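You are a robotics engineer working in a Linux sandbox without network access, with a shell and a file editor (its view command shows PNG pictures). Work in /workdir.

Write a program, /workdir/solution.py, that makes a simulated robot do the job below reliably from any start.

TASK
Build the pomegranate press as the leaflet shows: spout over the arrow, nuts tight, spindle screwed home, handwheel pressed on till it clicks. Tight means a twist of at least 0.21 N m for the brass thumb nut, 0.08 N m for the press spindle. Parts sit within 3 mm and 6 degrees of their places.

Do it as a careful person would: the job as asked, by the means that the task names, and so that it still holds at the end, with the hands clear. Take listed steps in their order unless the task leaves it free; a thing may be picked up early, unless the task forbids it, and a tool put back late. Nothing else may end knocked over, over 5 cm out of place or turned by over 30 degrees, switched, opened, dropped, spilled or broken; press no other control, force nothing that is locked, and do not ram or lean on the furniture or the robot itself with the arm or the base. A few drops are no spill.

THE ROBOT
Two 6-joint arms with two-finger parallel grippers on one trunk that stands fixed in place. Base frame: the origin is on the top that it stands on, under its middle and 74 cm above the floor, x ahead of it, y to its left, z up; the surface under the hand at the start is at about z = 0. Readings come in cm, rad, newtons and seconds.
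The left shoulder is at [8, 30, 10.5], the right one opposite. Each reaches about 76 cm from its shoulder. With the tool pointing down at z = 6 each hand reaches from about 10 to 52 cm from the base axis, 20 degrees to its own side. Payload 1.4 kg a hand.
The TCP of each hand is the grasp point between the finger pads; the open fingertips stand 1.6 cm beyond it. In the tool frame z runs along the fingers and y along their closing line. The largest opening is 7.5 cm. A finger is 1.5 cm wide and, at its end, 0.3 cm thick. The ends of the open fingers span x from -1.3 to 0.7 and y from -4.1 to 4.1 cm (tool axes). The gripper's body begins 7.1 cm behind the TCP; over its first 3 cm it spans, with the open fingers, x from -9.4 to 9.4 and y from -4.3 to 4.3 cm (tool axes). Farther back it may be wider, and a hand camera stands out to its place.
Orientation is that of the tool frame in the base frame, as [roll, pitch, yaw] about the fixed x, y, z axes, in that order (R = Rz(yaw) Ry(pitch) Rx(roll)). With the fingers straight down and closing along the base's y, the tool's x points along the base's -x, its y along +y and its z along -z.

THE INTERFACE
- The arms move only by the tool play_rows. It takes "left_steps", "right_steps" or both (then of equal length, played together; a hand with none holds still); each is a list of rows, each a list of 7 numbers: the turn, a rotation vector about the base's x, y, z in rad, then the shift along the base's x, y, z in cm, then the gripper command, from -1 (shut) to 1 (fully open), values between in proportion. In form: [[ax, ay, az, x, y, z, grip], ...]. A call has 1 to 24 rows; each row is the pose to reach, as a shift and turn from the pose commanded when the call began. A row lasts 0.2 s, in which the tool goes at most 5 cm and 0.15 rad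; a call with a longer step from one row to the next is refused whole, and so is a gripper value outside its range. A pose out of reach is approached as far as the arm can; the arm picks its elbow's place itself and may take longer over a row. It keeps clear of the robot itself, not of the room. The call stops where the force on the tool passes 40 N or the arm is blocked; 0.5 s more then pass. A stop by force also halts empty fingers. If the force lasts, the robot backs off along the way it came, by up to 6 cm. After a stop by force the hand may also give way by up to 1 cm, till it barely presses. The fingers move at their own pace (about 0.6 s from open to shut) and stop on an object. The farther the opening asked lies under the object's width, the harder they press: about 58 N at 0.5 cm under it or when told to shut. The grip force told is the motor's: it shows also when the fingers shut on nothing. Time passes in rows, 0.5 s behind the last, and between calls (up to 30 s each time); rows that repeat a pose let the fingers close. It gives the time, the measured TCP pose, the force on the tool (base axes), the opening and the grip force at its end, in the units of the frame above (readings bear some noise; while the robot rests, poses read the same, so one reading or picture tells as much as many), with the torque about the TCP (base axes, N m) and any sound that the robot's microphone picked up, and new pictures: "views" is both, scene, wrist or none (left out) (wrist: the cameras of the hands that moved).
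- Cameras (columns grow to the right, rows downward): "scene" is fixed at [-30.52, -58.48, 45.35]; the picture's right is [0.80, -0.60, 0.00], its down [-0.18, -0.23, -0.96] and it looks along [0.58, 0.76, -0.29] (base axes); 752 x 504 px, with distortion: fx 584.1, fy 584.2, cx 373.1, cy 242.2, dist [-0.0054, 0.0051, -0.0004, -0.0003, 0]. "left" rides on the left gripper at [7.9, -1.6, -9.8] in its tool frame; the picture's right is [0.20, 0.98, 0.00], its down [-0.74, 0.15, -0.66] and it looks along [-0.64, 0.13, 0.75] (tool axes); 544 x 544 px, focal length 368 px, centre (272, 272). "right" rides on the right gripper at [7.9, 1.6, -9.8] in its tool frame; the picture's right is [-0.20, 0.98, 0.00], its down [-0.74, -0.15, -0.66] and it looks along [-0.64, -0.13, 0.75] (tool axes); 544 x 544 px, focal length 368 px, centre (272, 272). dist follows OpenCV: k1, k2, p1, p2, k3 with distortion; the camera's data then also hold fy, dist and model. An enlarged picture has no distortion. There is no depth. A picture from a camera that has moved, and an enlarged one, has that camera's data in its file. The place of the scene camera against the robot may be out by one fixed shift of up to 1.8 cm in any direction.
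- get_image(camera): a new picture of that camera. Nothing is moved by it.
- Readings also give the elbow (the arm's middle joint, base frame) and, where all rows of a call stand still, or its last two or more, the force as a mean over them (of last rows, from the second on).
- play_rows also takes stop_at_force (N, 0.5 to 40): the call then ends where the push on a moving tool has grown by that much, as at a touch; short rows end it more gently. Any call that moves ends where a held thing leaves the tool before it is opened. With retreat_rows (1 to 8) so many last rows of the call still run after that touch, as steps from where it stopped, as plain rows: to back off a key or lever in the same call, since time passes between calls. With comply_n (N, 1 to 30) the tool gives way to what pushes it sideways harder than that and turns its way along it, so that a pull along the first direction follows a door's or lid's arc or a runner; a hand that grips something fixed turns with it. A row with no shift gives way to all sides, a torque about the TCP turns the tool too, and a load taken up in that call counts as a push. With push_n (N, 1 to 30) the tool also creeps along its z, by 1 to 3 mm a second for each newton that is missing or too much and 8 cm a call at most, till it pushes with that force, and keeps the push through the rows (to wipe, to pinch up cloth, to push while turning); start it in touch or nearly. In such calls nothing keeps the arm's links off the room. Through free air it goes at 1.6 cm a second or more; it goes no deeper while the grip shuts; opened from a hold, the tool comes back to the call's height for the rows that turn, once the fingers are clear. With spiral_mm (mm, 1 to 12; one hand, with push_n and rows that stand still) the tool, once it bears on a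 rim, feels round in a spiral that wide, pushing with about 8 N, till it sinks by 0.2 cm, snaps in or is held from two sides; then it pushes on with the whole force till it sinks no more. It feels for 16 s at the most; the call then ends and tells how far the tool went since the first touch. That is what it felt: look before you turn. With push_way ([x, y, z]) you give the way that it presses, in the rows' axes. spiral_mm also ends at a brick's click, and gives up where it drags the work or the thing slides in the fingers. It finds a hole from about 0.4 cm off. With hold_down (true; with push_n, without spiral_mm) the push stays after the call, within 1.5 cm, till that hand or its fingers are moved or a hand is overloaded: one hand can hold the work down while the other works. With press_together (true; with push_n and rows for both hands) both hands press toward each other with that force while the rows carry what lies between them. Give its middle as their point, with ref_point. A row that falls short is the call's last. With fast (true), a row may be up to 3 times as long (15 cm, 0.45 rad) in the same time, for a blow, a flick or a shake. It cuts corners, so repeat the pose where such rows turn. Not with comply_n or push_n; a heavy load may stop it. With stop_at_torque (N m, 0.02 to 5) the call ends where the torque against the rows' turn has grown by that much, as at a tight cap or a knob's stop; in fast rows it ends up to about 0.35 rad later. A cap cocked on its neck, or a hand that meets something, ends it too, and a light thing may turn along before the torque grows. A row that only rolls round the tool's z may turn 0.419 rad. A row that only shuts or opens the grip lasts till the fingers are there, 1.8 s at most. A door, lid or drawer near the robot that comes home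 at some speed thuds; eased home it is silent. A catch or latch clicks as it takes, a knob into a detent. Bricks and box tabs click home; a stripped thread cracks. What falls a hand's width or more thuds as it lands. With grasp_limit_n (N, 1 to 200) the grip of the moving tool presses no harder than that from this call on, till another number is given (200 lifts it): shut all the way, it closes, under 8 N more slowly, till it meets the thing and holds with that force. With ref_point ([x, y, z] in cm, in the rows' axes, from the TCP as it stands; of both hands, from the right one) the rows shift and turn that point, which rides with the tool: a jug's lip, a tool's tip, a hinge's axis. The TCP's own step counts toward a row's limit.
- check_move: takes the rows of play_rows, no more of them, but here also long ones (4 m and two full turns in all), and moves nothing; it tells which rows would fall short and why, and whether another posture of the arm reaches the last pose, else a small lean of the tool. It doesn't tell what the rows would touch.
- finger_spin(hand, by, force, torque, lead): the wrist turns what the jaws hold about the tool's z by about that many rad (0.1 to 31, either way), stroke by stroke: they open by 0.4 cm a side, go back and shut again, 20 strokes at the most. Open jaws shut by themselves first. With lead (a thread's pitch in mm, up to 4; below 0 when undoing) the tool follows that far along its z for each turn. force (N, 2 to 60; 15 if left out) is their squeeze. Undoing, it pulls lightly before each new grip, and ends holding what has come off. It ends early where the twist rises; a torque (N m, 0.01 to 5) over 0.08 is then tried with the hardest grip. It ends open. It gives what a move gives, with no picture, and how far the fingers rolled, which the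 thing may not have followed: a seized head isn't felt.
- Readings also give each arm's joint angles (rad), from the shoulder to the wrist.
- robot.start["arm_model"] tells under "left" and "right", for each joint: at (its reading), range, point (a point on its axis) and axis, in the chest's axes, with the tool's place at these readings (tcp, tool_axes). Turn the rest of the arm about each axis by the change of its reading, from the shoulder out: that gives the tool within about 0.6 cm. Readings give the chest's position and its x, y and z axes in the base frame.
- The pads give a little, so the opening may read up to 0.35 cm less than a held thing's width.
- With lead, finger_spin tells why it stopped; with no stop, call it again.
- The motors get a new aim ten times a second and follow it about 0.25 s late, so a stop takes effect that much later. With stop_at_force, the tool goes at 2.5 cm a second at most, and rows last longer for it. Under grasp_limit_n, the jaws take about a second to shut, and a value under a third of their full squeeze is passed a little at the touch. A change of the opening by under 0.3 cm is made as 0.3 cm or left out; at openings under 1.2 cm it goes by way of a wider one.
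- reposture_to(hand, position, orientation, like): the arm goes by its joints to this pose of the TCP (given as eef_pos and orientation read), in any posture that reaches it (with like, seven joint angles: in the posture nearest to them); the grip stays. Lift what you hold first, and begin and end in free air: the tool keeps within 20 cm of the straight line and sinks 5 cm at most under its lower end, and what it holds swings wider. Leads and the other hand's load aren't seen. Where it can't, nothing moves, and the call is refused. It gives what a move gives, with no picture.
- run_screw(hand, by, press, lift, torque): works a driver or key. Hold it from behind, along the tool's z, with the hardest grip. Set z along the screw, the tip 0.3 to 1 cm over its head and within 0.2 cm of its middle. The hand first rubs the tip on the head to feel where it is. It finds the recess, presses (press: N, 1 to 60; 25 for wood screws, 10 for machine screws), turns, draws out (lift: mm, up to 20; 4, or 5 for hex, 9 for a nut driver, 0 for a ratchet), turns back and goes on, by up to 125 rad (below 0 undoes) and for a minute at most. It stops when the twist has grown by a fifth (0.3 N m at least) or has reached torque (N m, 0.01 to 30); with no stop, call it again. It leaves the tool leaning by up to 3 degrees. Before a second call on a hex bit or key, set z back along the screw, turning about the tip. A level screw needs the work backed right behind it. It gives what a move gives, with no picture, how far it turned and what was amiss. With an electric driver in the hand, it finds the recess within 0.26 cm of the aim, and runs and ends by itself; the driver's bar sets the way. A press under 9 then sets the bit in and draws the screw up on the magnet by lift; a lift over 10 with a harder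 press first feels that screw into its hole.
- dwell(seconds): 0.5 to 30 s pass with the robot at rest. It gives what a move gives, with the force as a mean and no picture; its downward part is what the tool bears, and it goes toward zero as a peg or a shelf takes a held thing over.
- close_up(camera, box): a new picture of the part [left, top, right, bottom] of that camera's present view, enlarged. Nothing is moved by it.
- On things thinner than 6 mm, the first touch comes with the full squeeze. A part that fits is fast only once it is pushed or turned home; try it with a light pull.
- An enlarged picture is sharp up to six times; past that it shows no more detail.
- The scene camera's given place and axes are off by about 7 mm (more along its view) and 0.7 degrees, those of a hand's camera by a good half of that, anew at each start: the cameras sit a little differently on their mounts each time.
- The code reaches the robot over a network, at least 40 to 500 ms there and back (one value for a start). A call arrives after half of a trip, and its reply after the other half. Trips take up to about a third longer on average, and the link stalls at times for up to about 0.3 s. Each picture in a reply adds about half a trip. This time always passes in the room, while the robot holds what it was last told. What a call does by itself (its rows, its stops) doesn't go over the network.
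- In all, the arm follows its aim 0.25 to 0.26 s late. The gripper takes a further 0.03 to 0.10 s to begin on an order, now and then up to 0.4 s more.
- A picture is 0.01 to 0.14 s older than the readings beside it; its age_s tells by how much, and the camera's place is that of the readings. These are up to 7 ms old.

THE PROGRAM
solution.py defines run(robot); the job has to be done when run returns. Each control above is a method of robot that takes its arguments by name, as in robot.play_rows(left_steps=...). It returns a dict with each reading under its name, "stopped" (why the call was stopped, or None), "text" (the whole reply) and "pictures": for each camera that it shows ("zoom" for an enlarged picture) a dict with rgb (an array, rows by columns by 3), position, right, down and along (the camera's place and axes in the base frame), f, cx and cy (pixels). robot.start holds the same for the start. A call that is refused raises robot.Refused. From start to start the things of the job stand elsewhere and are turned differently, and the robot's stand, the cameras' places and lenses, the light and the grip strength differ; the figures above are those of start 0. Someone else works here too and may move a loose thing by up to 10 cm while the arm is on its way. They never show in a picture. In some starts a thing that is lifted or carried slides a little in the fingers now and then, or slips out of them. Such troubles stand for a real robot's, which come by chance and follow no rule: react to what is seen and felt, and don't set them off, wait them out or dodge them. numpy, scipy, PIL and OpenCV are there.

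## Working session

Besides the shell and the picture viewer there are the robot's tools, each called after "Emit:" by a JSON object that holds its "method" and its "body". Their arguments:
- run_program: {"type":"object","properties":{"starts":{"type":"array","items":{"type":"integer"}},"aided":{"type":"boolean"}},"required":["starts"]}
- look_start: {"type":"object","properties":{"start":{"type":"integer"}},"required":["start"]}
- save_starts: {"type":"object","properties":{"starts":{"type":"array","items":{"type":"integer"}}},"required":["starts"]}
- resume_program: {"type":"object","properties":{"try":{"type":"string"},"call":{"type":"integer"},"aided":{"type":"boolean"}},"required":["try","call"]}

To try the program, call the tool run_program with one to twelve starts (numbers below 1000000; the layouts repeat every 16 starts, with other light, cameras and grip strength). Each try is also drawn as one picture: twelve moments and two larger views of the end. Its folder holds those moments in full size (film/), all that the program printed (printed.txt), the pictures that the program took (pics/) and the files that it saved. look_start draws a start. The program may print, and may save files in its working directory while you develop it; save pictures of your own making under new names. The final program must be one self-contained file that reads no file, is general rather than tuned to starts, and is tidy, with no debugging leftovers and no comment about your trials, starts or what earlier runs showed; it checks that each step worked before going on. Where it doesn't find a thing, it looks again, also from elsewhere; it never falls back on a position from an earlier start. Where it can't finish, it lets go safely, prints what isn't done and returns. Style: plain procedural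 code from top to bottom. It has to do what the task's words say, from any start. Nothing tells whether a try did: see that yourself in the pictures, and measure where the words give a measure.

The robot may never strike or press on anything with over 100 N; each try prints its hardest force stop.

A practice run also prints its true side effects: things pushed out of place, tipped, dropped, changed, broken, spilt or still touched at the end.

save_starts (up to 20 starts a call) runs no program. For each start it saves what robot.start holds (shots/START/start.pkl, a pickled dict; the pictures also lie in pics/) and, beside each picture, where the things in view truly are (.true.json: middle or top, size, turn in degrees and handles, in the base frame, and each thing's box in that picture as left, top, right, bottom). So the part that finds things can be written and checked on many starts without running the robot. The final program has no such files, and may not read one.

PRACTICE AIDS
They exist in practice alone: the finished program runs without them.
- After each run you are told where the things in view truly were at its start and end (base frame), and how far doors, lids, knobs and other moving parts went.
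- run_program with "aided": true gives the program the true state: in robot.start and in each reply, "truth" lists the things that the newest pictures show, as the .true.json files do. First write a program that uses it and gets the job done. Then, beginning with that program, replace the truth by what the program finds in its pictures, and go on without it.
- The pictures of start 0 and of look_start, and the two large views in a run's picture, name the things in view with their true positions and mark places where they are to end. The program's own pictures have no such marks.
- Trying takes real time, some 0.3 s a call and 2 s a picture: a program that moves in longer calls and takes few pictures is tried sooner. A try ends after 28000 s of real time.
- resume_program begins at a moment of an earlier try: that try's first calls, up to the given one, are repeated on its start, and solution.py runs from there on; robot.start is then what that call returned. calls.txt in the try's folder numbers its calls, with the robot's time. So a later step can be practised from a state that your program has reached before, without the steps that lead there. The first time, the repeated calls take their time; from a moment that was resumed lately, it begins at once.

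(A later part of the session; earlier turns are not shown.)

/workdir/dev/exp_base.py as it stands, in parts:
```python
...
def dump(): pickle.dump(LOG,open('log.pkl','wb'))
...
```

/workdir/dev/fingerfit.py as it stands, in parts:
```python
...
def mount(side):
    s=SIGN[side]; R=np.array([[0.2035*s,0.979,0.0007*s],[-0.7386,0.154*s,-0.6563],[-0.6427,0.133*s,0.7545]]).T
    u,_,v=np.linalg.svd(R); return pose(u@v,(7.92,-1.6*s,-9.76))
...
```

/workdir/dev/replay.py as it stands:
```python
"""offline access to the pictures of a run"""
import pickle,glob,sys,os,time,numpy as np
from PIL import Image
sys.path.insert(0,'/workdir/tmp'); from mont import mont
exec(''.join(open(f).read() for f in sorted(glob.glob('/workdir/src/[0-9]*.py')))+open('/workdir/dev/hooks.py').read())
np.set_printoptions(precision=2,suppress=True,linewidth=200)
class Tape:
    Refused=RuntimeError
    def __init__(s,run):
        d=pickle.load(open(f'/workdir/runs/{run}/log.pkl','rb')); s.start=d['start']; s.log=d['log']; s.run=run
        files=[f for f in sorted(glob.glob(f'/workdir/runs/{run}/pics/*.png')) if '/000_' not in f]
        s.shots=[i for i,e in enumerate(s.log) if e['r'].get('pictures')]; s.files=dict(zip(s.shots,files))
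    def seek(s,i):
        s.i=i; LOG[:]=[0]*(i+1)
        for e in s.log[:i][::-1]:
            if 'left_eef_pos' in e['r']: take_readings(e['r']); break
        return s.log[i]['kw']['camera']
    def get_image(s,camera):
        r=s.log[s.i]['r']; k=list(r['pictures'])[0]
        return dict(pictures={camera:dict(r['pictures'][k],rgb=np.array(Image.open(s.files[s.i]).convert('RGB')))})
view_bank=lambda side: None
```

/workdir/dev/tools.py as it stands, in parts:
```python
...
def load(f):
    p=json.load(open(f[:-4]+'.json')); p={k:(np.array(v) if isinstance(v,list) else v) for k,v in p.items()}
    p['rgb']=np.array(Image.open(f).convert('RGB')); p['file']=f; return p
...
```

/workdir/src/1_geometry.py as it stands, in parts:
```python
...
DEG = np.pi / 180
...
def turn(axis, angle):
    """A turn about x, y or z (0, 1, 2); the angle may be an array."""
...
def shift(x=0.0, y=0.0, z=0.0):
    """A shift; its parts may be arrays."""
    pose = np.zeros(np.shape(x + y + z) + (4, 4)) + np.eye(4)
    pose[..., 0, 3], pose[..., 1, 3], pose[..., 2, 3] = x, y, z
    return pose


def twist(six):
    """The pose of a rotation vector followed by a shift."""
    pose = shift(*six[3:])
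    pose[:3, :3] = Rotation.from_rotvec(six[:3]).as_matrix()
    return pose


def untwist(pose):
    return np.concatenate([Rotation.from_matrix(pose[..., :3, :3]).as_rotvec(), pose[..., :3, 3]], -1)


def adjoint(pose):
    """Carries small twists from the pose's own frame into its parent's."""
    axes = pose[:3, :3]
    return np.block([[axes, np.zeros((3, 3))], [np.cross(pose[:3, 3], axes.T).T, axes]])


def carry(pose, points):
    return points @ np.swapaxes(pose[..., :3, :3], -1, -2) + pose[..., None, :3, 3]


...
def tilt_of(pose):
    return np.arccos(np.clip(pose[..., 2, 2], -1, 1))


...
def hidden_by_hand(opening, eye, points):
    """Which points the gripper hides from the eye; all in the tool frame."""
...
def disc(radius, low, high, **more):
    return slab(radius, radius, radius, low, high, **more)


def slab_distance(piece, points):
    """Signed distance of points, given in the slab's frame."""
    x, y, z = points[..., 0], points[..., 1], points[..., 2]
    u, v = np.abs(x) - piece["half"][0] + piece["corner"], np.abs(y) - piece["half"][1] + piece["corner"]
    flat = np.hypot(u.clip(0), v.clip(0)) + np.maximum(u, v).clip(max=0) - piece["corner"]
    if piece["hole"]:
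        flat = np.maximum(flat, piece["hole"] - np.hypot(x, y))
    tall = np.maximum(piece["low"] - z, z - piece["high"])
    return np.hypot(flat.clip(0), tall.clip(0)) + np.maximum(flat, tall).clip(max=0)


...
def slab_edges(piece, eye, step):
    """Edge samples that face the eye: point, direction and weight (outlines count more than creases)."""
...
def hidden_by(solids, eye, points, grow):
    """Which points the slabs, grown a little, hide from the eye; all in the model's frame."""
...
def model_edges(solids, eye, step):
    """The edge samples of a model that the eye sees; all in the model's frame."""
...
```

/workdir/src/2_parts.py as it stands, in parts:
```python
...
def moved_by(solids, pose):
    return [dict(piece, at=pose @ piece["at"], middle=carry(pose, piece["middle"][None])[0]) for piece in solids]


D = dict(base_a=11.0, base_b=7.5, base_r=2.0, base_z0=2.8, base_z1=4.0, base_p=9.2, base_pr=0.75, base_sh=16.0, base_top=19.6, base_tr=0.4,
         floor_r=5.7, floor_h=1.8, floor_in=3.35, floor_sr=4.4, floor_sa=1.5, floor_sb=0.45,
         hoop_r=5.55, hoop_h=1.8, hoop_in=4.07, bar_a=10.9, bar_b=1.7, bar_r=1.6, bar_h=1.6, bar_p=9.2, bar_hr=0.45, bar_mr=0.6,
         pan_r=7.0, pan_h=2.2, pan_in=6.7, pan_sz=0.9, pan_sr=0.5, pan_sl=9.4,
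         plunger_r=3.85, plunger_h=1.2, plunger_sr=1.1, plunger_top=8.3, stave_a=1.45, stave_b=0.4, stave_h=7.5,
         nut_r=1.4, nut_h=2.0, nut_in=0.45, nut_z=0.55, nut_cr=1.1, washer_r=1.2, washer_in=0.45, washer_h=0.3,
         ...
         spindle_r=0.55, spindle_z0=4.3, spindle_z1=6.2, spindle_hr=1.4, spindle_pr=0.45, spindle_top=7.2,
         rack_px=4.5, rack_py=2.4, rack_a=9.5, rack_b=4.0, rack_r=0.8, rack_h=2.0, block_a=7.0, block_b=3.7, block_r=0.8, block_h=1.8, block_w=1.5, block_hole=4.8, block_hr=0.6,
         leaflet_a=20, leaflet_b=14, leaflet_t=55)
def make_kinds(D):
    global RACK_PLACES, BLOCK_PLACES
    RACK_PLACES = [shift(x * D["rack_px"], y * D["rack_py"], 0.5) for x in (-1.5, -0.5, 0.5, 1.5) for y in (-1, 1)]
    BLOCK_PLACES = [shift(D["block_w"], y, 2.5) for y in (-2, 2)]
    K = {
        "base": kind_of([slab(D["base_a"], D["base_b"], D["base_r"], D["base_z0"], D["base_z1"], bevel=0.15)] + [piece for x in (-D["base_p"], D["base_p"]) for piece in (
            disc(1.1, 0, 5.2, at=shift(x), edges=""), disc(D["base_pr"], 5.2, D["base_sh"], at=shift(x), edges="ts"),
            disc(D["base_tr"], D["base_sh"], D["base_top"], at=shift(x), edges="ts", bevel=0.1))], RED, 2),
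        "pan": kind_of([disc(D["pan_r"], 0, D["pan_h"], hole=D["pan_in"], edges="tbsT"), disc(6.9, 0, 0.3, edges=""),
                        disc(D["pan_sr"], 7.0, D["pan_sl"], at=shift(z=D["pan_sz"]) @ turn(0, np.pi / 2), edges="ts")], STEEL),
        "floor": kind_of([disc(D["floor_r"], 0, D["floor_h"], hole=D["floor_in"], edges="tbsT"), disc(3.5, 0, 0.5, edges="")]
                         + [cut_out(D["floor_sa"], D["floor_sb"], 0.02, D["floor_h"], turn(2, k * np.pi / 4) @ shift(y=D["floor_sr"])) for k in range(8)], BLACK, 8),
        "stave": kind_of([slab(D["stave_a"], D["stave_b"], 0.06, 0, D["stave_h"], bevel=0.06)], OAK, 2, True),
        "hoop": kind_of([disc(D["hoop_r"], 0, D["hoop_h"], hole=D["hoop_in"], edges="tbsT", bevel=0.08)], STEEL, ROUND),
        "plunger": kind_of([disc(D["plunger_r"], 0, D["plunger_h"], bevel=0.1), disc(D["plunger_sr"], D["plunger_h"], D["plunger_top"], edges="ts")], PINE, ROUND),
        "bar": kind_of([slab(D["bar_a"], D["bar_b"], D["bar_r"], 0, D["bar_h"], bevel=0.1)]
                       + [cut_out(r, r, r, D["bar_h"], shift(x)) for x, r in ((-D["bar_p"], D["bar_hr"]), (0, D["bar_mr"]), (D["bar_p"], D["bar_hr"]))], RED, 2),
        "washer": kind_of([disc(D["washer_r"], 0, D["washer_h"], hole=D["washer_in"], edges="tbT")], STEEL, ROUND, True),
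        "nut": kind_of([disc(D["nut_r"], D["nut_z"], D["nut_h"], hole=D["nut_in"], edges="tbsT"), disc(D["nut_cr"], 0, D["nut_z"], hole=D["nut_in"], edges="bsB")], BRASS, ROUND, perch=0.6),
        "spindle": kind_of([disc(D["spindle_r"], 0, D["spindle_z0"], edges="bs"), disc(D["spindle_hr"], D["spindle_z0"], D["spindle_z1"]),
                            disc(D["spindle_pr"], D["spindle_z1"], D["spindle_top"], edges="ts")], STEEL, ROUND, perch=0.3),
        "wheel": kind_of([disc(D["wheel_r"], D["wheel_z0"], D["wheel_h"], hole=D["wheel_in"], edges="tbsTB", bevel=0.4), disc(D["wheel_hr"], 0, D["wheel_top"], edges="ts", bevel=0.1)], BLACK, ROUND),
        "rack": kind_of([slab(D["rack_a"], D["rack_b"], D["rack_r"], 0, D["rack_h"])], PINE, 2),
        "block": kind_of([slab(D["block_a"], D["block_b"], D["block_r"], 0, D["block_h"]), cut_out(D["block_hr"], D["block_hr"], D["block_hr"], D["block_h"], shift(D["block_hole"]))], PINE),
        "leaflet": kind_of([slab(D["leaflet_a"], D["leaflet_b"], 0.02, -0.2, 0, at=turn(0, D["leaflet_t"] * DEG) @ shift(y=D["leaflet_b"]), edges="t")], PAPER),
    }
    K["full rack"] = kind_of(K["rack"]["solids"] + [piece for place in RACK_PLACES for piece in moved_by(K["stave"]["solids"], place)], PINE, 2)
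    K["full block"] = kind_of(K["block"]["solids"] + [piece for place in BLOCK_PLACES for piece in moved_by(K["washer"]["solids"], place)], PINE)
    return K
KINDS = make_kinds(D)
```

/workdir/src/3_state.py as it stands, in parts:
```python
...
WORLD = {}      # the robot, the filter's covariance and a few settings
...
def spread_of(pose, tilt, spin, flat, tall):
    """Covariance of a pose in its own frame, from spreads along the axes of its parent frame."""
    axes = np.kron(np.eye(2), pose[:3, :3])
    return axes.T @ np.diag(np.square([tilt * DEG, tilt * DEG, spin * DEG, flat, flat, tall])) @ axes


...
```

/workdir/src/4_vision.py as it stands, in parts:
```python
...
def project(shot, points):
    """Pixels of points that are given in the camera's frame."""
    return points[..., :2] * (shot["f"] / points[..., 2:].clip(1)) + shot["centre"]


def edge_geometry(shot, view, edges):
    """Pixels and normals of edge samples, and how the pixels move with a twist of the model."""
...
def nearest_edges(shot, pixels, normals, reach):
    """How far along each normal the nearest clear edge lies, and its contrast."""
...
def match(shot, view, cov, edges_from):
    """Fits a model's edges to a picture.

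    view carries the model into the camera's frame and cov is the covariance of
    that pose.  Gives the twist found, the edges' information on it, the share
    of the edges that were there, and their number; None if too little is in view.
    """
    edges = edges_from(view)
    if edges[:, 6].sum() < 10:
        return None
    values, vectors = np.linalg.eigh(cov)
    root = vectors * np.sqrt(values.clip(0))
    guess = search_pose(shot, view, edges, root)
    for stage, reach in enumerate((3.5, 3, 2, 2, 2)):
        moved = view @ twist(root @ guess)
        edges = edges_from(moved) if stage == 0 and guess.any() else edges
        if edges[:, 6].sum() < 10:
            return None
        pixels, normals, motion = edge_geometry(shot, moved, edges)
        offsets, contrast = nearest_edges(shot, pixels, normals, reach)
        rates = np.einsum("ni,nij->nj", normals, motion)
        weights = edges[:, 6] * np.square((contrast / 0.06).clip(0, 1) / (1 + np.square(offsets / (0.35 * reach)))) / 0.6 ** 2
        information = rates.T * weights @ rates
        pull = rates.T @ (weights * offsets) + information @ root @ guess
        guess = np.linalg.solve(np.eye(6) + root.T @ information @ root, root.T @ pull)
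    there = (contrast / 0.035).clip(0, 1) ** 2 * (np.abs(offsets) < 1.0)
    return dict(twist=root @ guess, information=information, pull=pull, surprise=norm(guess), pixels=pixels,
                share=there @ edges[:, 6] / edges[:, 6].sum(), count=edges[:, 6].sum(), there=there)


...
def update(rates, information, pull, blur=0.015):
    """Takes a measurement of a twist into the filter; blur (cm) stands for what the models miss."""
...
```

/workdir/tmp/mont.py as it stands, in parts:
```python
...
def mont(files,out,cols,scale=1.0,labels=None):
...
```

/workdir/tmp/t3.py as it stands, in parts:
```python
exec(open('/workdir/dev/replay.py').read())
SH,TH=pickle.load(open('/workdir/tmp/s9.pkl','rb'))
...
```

```bash
cd /workdir && python - <<'EOF'
s=open('src/2_parts.py').read()
s=s.replace('block_a=7.0, block_b=3.7, block_r=0.8, block_h=1.8, block_w=1.5, block_hole=4.8, block_hr=0.6,','block_a=8.5, block_b=4.0, block_r=0.8, block_h=1.8, block_w=0.6, block_hole=5.7, block_hr=0.6,')
s=s.replace('leaflet_a=20, leaflet_b=14, leaflet_t=55','leaflet_a=21, leaflet_b=14, leaflet_t=68')
open('src/2_parts.py','w').write(s)
EOF
cat > dev/dimfit2.py <<'EOF'
exec(open('/workdir/dev/replay.py').read())
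def load_shot(s,parent):
    colours=cv2.GaussianBlur(np.array(Image.open(s['file']).convert('RGB')).astype(np.float32),(0,0),0.7)
    return dict(s,centre=np.array(s['c'])-0.5,colours=colours,image=cv2.transform(colours, np.array([[1 / 3, 1 / 3, 1 / 3], [2, -2, 0], [0, 1.5, -1.5]])),cam=parent,maps={},open=np.ones((544,544),bool))
def raw_edges(solids,eye,step):
    rows=[]
    for piece in solids:
        e=slab_edges(piece,carry(inv(piece['at']),eye[None])[0],step)
        rows.append(np.c_[carry(piece['at'],e[:,:3]),e[:,3:6]@piece['at'][:3,:3].T,e[:,6]])
    return rows
def ba(shots,CAMS,objs,D,free,reaches,mount):
  for reach in reaches:
    K=make_kinds(D); Kd=[make_kinds({**D,k:D[k]+1e-4}) for k in free]
    nC,nO=len(CAMS),len(objs); N=6*nC+6*nO+len(free); H=np.zeros((N,N)); b=np.zeros(N); tot=[]
    for s in shots:
        C=CAMS[s['cam']]['C']; s['dbg']=[]
        for j,o in enumerate(objs):
            view=inv(C)@o['pose']; kind=K[o['kind']]; mid=carry(view,kind['middle'][None])[0]
            if mid[2]<3 or np.abs(project(s,mid)-272).max()>272+1.3*kind['radius']*s['f']/mid[2]: continue
            eye=inv(view)[:3,3]; step=max(0.1037,5.13*norm(mid)/s['f'])
            R=raw_edges(kind['solids'],eye,step); E=np.vstack(R); P=carry(view,E[:,:3]); uv=project(s,P)
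            ok=(uv>4).all(1)&(uv<539).all(1)&(P[:,2]>3)
            if ok.sum()<5: continue
            ok[ok]=~hidden_by_hand(7.5,mount[:3,3],carry(mount,P[ok]))
            for o2 in objs:
                fr=inv(o2['pose'])@C
                if ok.any(): ok[ok]=~hidden_by(K[o2['kind']]['solids'],fr[:3,3],carry(fr,P[ok]),-0.03 if o2 is o else 0.05)
            if ok.sum()<5: continue
            uv,n,motion=edge_geometry(s,view,E[ok]); sc=max(1,s['f']/500)**0.5; rr=reach*sc
            e,g=nearest_edges(s,uv,n,round(rr*2)/2); G=np.einsum('ni,nij->nj',n,motion)
            J=np.zeros((len(uv),N)); J[:,6*nC+6*j:6*nC+6*j+6]=G; J[:,6*s['cam']:6*s['cam']+6]=-G@adjoint(inv(view))
            for k,name in enumerate(free):
                if name.split('_')[0]==o['kind']:
                    R2=raw_edges(Kd[k][o['kind']]['solids'],eye,step)
                    d=np.vstack([(r2-r1) if len(r1)==len(r2) else 0*r1 for r1,r2 in zip(R,R2)])[ok,:3]/1e-4
                    d[norm(d,axis=1)>30]=0
                    J[:,6*nC+6*nO+k]=(d*G[:,3:]).sum(1)
            w=np.clip(g/0.06,0,1)**2*E[ok,6]/(1+(e/(0.25*rr))**2)**2; sg=0.45*sc
            H+=J.T@(J*(w/sg**2)[:,None]); b+=J.T@(w*e/sg**2); tot.append(e[g>0.05]); s['dbg'].append((uv,w/E[ok,6]))
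    for c,cam in enumerate(CAMS):
        W=np.diag(1/np.repeat([0.6*DEG,0.3],3)**2); sl=slice(6*c,6*c+6); H[sl,sl]+=W; b[sl]+=W@untwist(inv(cam['C'])@cam['C0'])
    for j,o in enumerate(objs):
        W=inv(spread_of(o['pose'],*o['sig'])); sl=slice(6*nC+6*j,6*nC+6*j+6); H[sl,sl]+=W+np.diag([20,20,20,1,1,1]); b[sl]+=W@untwist(inv(o['pose'])@o['p0'])
    for k in range(len(free)): H[N-len(free)+k,N-len(free)+k]+=1/0.1**2
    x=np.linalg.solve(H,b)
    for c,cam in enumerate(CAMS): cam['C']=cam['C']@twist(x[6*c:6*c+6])
    for j,o in enumerate(objs): o['pose']=o['pose']@twist(x[6*nC+6*j:6*nC+6*j+6])
    for k,name in enumerate(free): D[name]+=x[6*nC+6*nO+k]
    print('reach',reach,'n',sum(map(len,tot)),'med',np.median(np.abs(np.concatenate(tot))).round(3),flush=True)
  print({k:round(float(D[k]),3) for k in free})
def draw(s):
    im=s['colours'].clip(0,255).astype(np.uint8).copy()
    for uv,w in s['dbg']:
        for (u,v),g in zip(uv,w): cv2.circle(im,(int(u*16),int(v*16)),14,(0,255,0) if g>0.15 else (0,140,255),-1,cv2.LINE_AA,4)
    return im
EOF
cat > tmp/f3.py <<'EOF'
exec(open('/workdir/dev/dimfit2.py').read())
SH,TH=pickle.load(open('/workdir/tmp/s9.pkl','rb')); SH=[s for s in SH if s['i']>6]
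CAMS=[];shots=[]
for s in SH:
    if not s['zoom']: CAMS.append(dict(C=s['C'],C0=s['C'])); mount=s['mount']
    shots.append(load_shot(s,len(CAMS)-1))
objs=[]
def add(kind,T,sig=(0.01,5,1,0.003)): objs.append(dict(kind=kind,pose=T,p0=T,sig=sig))
def flat(T): return shift(T[0,3],T[1,3])@turn(2,np.arctan2(T[1,0],T[0,0]))
for k,T in TH:
    if k=='full rack':
        add('rack',flat(T))
        for p in RACK_PLACES: add('stave',flat(T)@p,(2,2,0.2,0.01))
    else: add(k,flat(T))
B=shift(40.45,-5.0)@turn(2,0.5*DEG); add('block',B)
for p in BLOCK_PLACES: add('washer',B@p,(0.01,5,0.2,0.01))
add('wheel',shift(51.5,64.3))
add('spindle',shift(60.9,-0.2,0.55)@turn(2,-137*DEG)@turn(1,79*DEG),(10,10,1,0.3))
add('pan',shift(12.3,54.7)@turn(2,(-132+90)*DEG))
add('leaflet',shift(52.1,29.4,0.2)@turn(2,-88*DEG),(0.1,5,1,0.3))
WORLD['random']=np.random.default_rng(0)
# snap the new things in one picture each
for name,key in (('wheel','013'),('pan','117'),('spindle','047'),('block','036'),('leaflet','124')):
    s=[s for s in shots if s['file'][-12:-9]==key][0]; o=[o for o in objs if o['kind']==name][0]; C=CAMS[s['cam']]['C']
    def ef(view):
        E=model_edges(KINDS[name]['solids'],inv(view)[:3,3],0.25); P=carry(view,E[:,:3]); uv=project(s,P); ok=(uv>4).all(1)&(uv<539).all(1); E=E[ok]; P=P[ok]
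        return E[~hidden_by_hand(7.5,mount[:3,3],carry(mount,P))]
    f=match(s,inv(C)@o['pose'],spread_of(o['pose'],0.01,4,0.6,0.01),ef); o['pose']=o['pose']@twist(f['twist']); print(name,f['share'],o['pose'][:3,3]); s['maps']={}
ba(shots,CAMS,objs,D,[],[8,6,6,4],mount)
free=[k for k in D if k.split('_')[0] in('wheel','nut','spindle','rack','block','leaflet','hoop','washer','pan') and k not in('rack_px','rack_py','block_w','nut_h')]
ba(shots,CAMS,objs,D,free,[8,6,5,4,4,3,3],mount)
pickle.dump((CAMS,objs,D),open('/workdir/tmp/f3.pkl','wb'))
for o in objs: print(o['kind'],o['pose'][:3,3],np.degrees(tilt_of(o['pose'])).round(1),np.degrees(np.arctan2(o['pose'][1,0],o['pose'][0,0])).round(1))
Z={s['file'][-12:-9]:s for s in shots}
mont([draw(Z[k]) for k in '013 022 029 036 041 051 055 062 095 118 124 128'.split()],'/workdir/tmp/a.png',4,0.9)
EOF
time python tmp/f3.py
```

```text
wheel 0.8739577161335548 [51.54 64.42  0.  ]
pan 0.6587451554071425 [12.2  55.56  0.01]
spindle 0.5910434145379313 [60.91  0.05  0.55]
block 0.8020397080683805 [40.49 -5.05  0.02]
leaflet 0.7311271433878068 [52.61 29.55  0.2 ]
reach 8 n 35123 med 1.216
reach 6 n 34758 med 0.655
reach 6 n 34870 med 0.521
reach 4 n 34134 med 0.455
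{}
reach 8 n 35386 med 0.499
reach 6 n 35028 med 0.431
reach 5 n 34757 med 0.408
reach 4 n 34339 med 0.384
reach 4 n 34370 med 0.377
reach 3 n 33812 med 0.361
reach 3 n 33808 med 0.356
{'hoop_r': 5.584, 'hoop_h': 1.784, 'hoop_in': 4.077, 'pan_r': 6.967, 'pan_h': 2.145, 'pan_in': 6.69, 'pan_sz': 0.944, 'pan_sr': 0.503, 'pan_sl': 9.399, 'nut_r': 1.385, 'nut_in': 0.399, 'nut_z': 0.644, 'nut_cr': 0.967, 'washer_r': 1.208, 'washer_in': 0.426, 'washer_h': 0.253, 'wheel_r': 3.562, 'wheel_in': 2.632, 'wheel_h': 0.9, 'wheel_z0': 0.046, 'wheel_hr': 1.201, 'wheel_top': 2.317, 'spindle_r': 0.594, 'spindle_z0': 4.104, 'spindle_z1': 5.99, 'spindle_hr': 1.406, 'spindle_pr': 0.501, 'spindle_top': 6.953, 'rack_a': 9.533, 'rack_b': 4.007, 'rack_r': 1.028, 'rack_h': 1.882, 'block_a': 8.54, 'block_b': 4.029, 'block_r': 0.606, 'block_h': 1.723, 'block_hole': 5.799, 'block_hr': 0.683, 'leaflet_a': 20.989, 'leaflet_b': 14.142, 'leaflet_t': 65.849}
base [29.92 28.09  0.01] 0.0 90.0
floor [43.58 48.73 -0.03] 0.0 -101.6
hoop [39.71  9.21 -0.  ] 0.0 0.1
plunger [38.93 62.36  0.02] 0.0 -0.0
bar [42.53 28.33  0.  ] 0.0 90.2
nut [14.34  3.87 -0.  ] 0.0 -0.0
nut [46.81  5.18 -0.01] 0.0 -0.0
rack [23.94  3.79  0.  ] 0.0 -101.3
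stave [22.94 10.93  0.51] 0.1 -101.4
stave [27.66  9.98  0.51] 0.1 -100.9
stave [22.05  6.5   0.5 ] 0.1 -101.2
stave [26.79  5.55  0.52] 0.3 -101.1
stave [21.16  2.06  0.51] 0.0 -101.4
stave [25.88  1.11  0.5 ] 0.2 -100.9
stave [20.24 -2.36  0.49] 0.4 -100.7
stave [24.99 -3.33  0.49] 0.1 -100.9
block [40.44 -5.02  0.  ] 0.0 -0.0
washer [41.05 -7.03  2.49] 0.0 0.5
washer [41.05 -3.01  2.51] 0.0 0.5
wheel [51.6  64.42  0.  ] 0.0 -0.0
spindle [60.57  0.09  0.52] 79.7 -137.2
pan [12.25 55.49 -0.  ] 0.0 -35.0
leaflet [52.61 29.59  0.53] 0.1 -91.4
real	0m50.441s
user	1m35.497s
sys	0m0.775s
```

View /workdir/tmp/a.png

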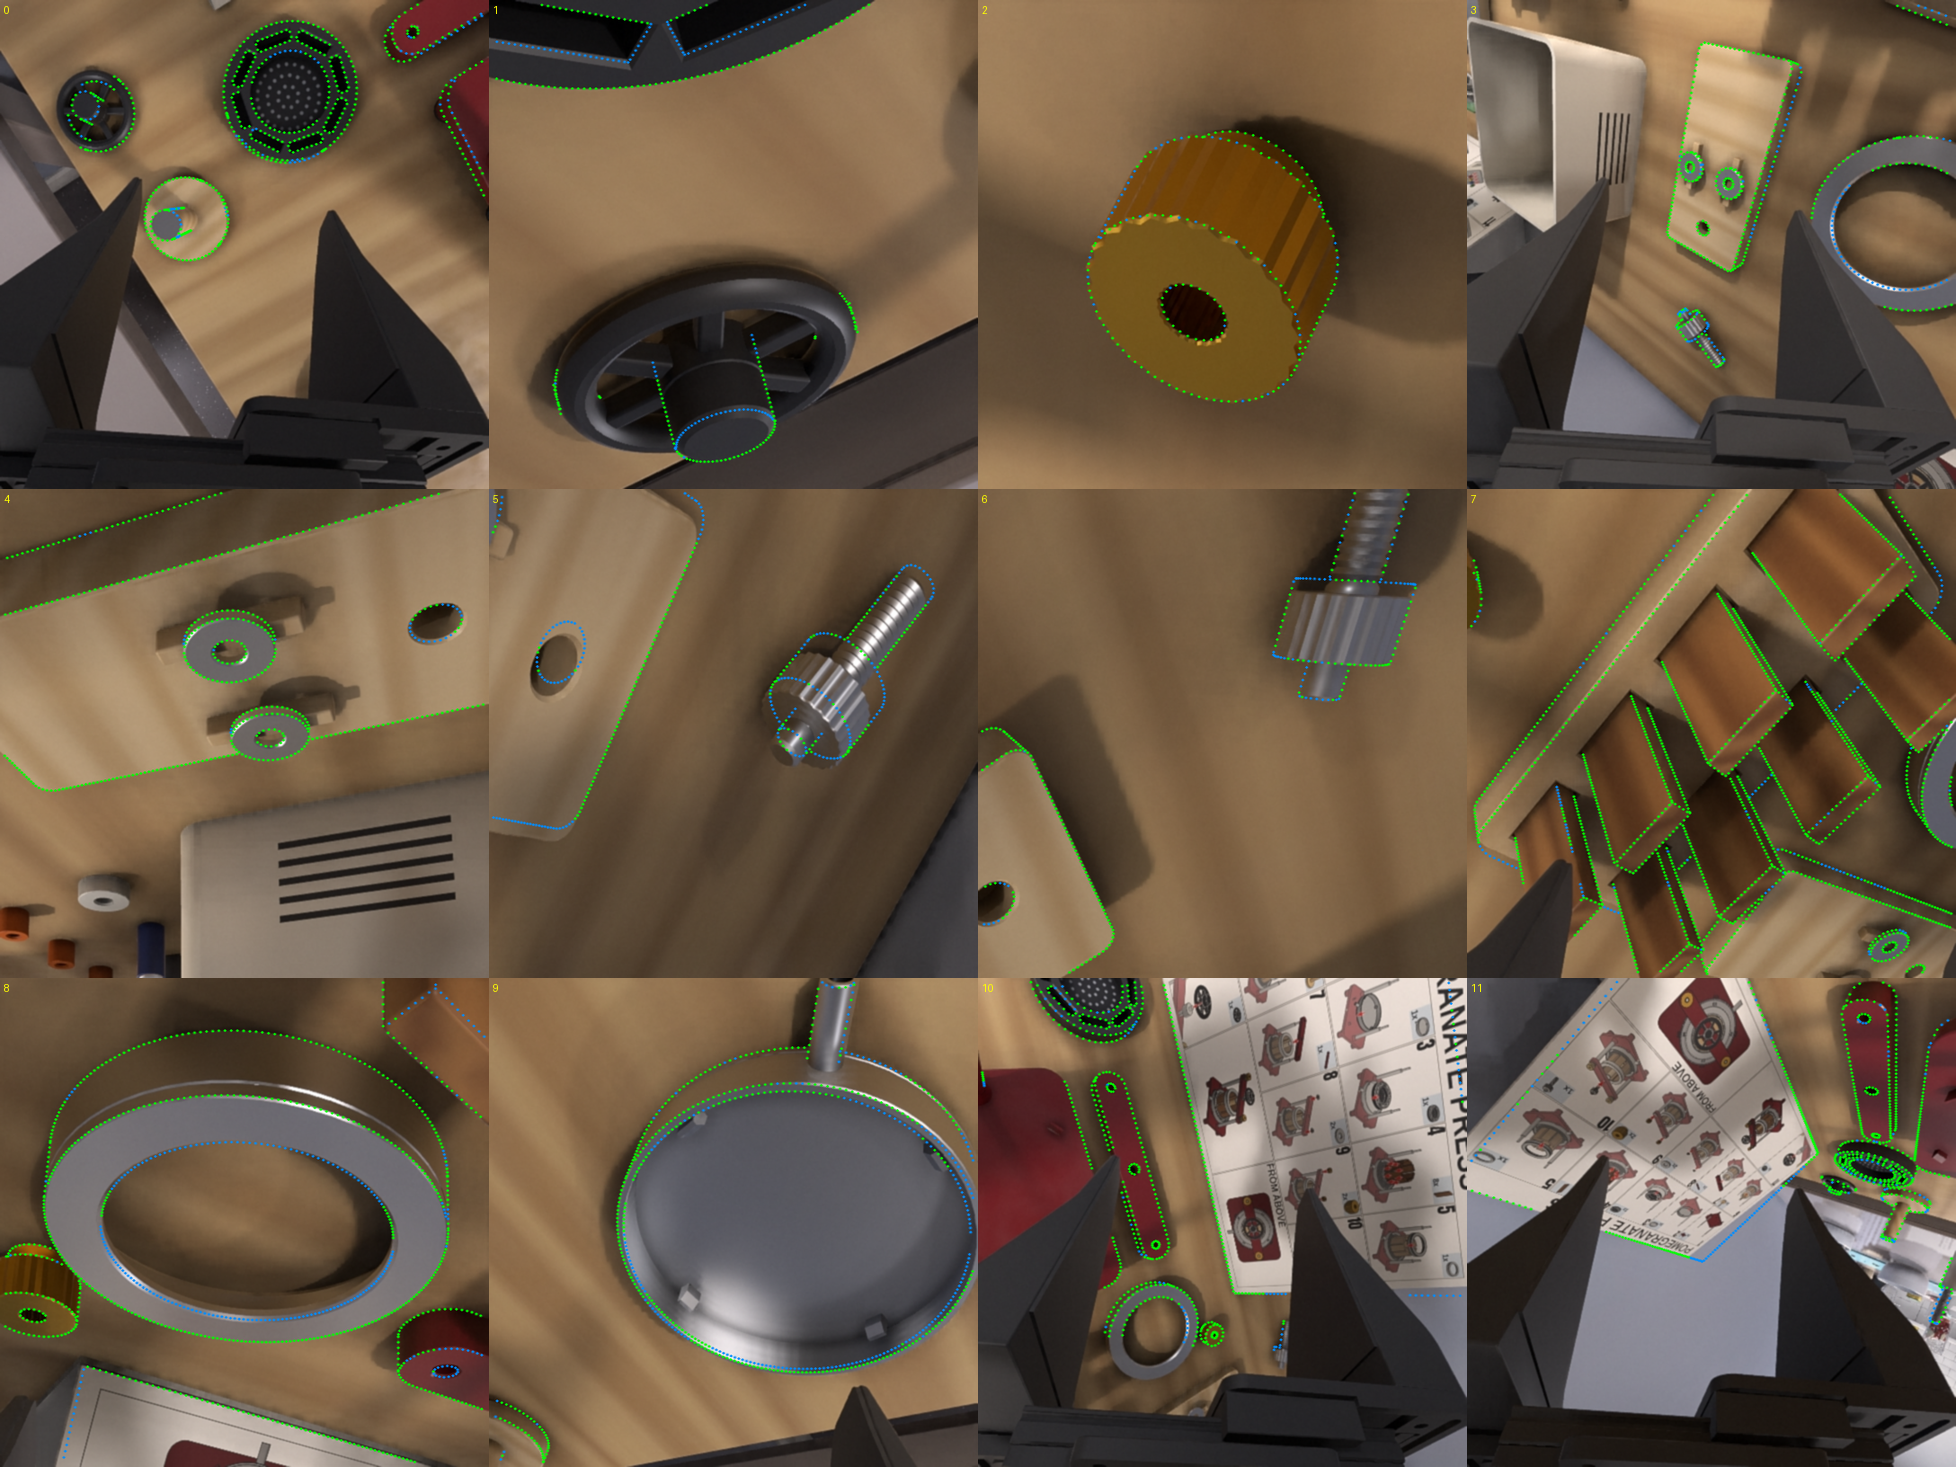

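```bash
cd /workdir && python - <<'EOF'
s=open('src/1_geometry.py').read()
s=s.replace('''    tall = np.maximum(piece["low"] - z, z - piece["high"])
    return np.hypot(flat.clip(0), tall.clip(0)) + np.maximum(flat, tall).clip(max=0)''','''    flat, tall = flat + piece["bevel"], np.maximum(piece["low"] - z, z - piece["high"]) + piece["bevel"]
    return np.hypot(flat.clip(0), tall.clip(0)) + np.maximum(flat, tall).clip(max=0) - piece["bevel"]''')
open('src/1_geometry.py','w').write(s)
s=open('src/2_parts.py').read()
s=s.replace('edges="tbsTB", bevel=0.4)','edges="tbTB", bevel=0.42)').replace('''disc(D["wheel_hr"], 0, D["wheel_top"], edges="ts", bevel=0.1)''','''disc(D["wheel_hr"], 0, D["wheel_top"], edges="ts", bevel=0.3)''')
open('src/2_parts.py','w').write(s)
EOF
cat > tmp/f4.py <<'EOF'
exec(open('/workdir/dev/dimfit2.py').read())
SH,TH=pickle.load(open('/workdir/tmp/s9.pkl','rb')); SH=[s for s in SH if s['i']>6]
CAMS,objs,D=pickle.load(open('/workdir/tmp/f3.pkl','rb'))
D.update(spindle_z0=4.3,spindle_z1=6.2,spindle_top=7.2,wheel_top=2.4,wheel_z0=0,wheel_in=2.65); KINDS.update(make_kinds(D))
shots=[];c=-1
for s in SH:
    if not s['zoom']: c+=1; mount=s['mount']
    shots.append(load_shot(s,c))
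WORLD['random']=np.random.default_rng(0)
for s in shots:
    if s['file'][-12:-9] in('050','054','043','117','121','114','047','124','128'):
        C=CAMS[s['cam']]['C']; sol=[p for o in objs for p in moved_by(KINDS[o['kind']]['solids'],inv(C)@o['pose'])]
        def ef(view):
            E=model_edges(sol,inv(view)[:3,3],0.4); P=carry(view,E[:,:3]); uv=project(s,P); ok=(uv>4).all(1)&(uv<539).all(1)&(P[:,2]>5); E=E[ok]; P=P[ok]
            return E[~hidden_by_hand(7.5,mount[:3,3],carry(mount,P))]
        f=match(s,np.eye(4),np.diag(np.repeat([0.7*DEG,0.4],3)**2),ef); CAMS[s['cam']]['C']=C@inv(twist(f['twist'])); print(s['file'][-12:],f['share'],f['twist']); s['maps']={}
for cam in CAMS: cam['C0']=cam['C']
ba(shots,CAMS,objs,D,[],[6,4],mount)
free=[k for k in D if k.split('_')[0] in('wheel','nut','spindle','rack','block','leaflet','hoop','washer','pan','stave','floor','bar','base','plunger') and k not in('rack_px','rack_py','block_w','nut_h','wheel_z0','base_p','base_a','base_b')]
ba(shots,CAMS,objs,D,free,[6,5,4,4,3,3,3],mount)
pickle.dump((CAMS,objs,D),open('/workdir/tmp/f4.pkl','wb'))
for o in objs: 
    if o['kind']!='stave': print(o['kind'],o['pose'][:3,3],np.degrees(tilt_of(o['pose'])).round(1),np.degrees(np.arctan2(o['pose'][1,0],o['pose'][0,0])).round(1))
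Z={s['file'][-12:-9]:s for s in shots}
mont([draw(Z[k]) for k in '018 022 048 051 055 102 118 115 073 077 124 128'.split()],'/workdir/tmp/a.png',4,0.9)
EOF
time python tmp/f4.py
```

```text
043_left.png 0.7378395365331898 [ 0.    0.   -0.01 -0.05  0.8  -0.74]
047_left.png 0.8196707575783139 [-0.    0.   -0.   -0.02 -0.   -0.  ]
050_left.png 0.7547847153556775 [-0.01 -0.   -0.01 -0.01 -0.    0.09]
054_left.png 0.8155753369064486 [-0.    0.   -0.   -0.   -0.03 -0.01]
114_left.png 0.9247397918334671 [ 0.01 -0.    0.    0.24  0.71  0.12]
117_left.png 0.8691168064617394 [ 0.    0.    0.   -0.1   0.15 -0.3 ]
121_left.png 0.894756171144196 [ 0.01  0.   -0.   -0.19  0.35 -0.3 ]
124_left.png 0.8749036914905616 [ 0.    0.    0.   -0.03  0.14  0.  ]
128_left.png 0.8289111352498965 [ 0.    0.    0.   -0.03  0.02 -0.01]
reach 6 n 37006 med 0.378
reach 4 n 36528 med 0.357
{}
reach 6 n 36974 med 0.368
reach 5 n 36890 med 0.339
reach 4 n 36624 med 0.32
reach 4 n 36638 med 0.308
reach 3 n 36247 med 0.296
reach 3 n 36218 med 0.288
reach 3 n 36214 med 0.283
{'base_r': 2.034, 'base_z0': 2.814, 'base_z1': 3.981, 'base_pr': 0.753, 'base_sh': 16.028, 'base_top': 19.635, 'base_tr': 0.399, 'floor_r': 5.726, 'floor_h': 1.665, 'floor_in': 3.362, 'floor_sr': 4.419, 'floor_sa': 1.482, 'floor_sb': 0.426, 'hoop_r': 5.578, 'hoop_h': 1.777, 'hoop_in': 4.072, 'bar_a': 10.935, 'bar_b': 1.721, 'bar_r': 1.565, 'bar_h': 1.543, 'bar_p': 9.229, 'bar_hr': 0.498, 'bar_mr': 0.66, 'pan_r': 7.038, 'pan_h': 2.12, 'pan_in': 6.745, 'pan_sz': 0.819, 'pan_sr': 0.558, 'pan_sl': 9.45, 'plunger_r': 3.852, 'plunger_h': 1.296, 'plunger_sr': 1.108, 'plunger_top': 8.261, 'stave_a': 1.448, 'stave_b': 0.383, 'stave_h': 7.526, 'nut_r': 1.382, 'nut_in': 0.398, 'nut_z': 0.646, 'nut_cr': 0.964, 'washer_r': 1.208, 'washer_in': 0.429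, 'washer_h': 0.25, 'wheel_r': 3.57, 'wheel_in': 2.629, 'wheel_h': 0.857, 'wheel_hr': 1.208, 'wheel_top': 2.357, 'spindle_r': 0.608, 'spindle_z0': 4.415, 'spindle_z1': 5.987, 'spindle_hr': 1.405, 'spindle_pr': 0.499, 'spindle_top': 6.974, 'rack_a': 9.548, 'rack_b': 3.998, 'rack_r': 1.09, 'rack_h': 1.895, 'block_a': 8.529, 'block_b': 4.021, 'block_r': 0.614, 'block_h': 1.727, 'block_hole': 5.77, 'block_hr': 0.679, 'leaflet_a': 21.047, 'leaflet_b': 14.378, 'leaflet_t': 64.208}
base [29.91 28.09 -0.  ] 0.0 90.0
floor [43.58 48.76  0.01] 0.0 -101.6
hoop [39.66  9.2  -0.  ] 0.0 -0.0
plunger [38.92 62.37  0.01] 0.0 0.0
bar [42.51 28.33  0.  ] 0.0 90.2
nut [14.32  3.88 -0.  ] 0.0 -0.0
nut [46.74  5.17 -0.01] 0.0 -0.0
rack [23.9   3.78  0.01] 0.0 -101.4
block [40.37 -5.01  0.01] 0.0 -0.1
washer [40.98 -7.02  2.49] 0.0 0.5
washer [40.98 -3.    2.51] 0.0 0.5
wheel [51.58 64.47 -0.01] 0.0 0.0
spindle [60.47  0.08  0.5 ] 80.1 -137.4
pan [12.24 55.43  0.  ] 0.0 -34.5
leaflet [52.6  29.59  0.48] 0.2 -91.4
real	0m51.135s
user	1m36.034s
sys	0m0.925s
```

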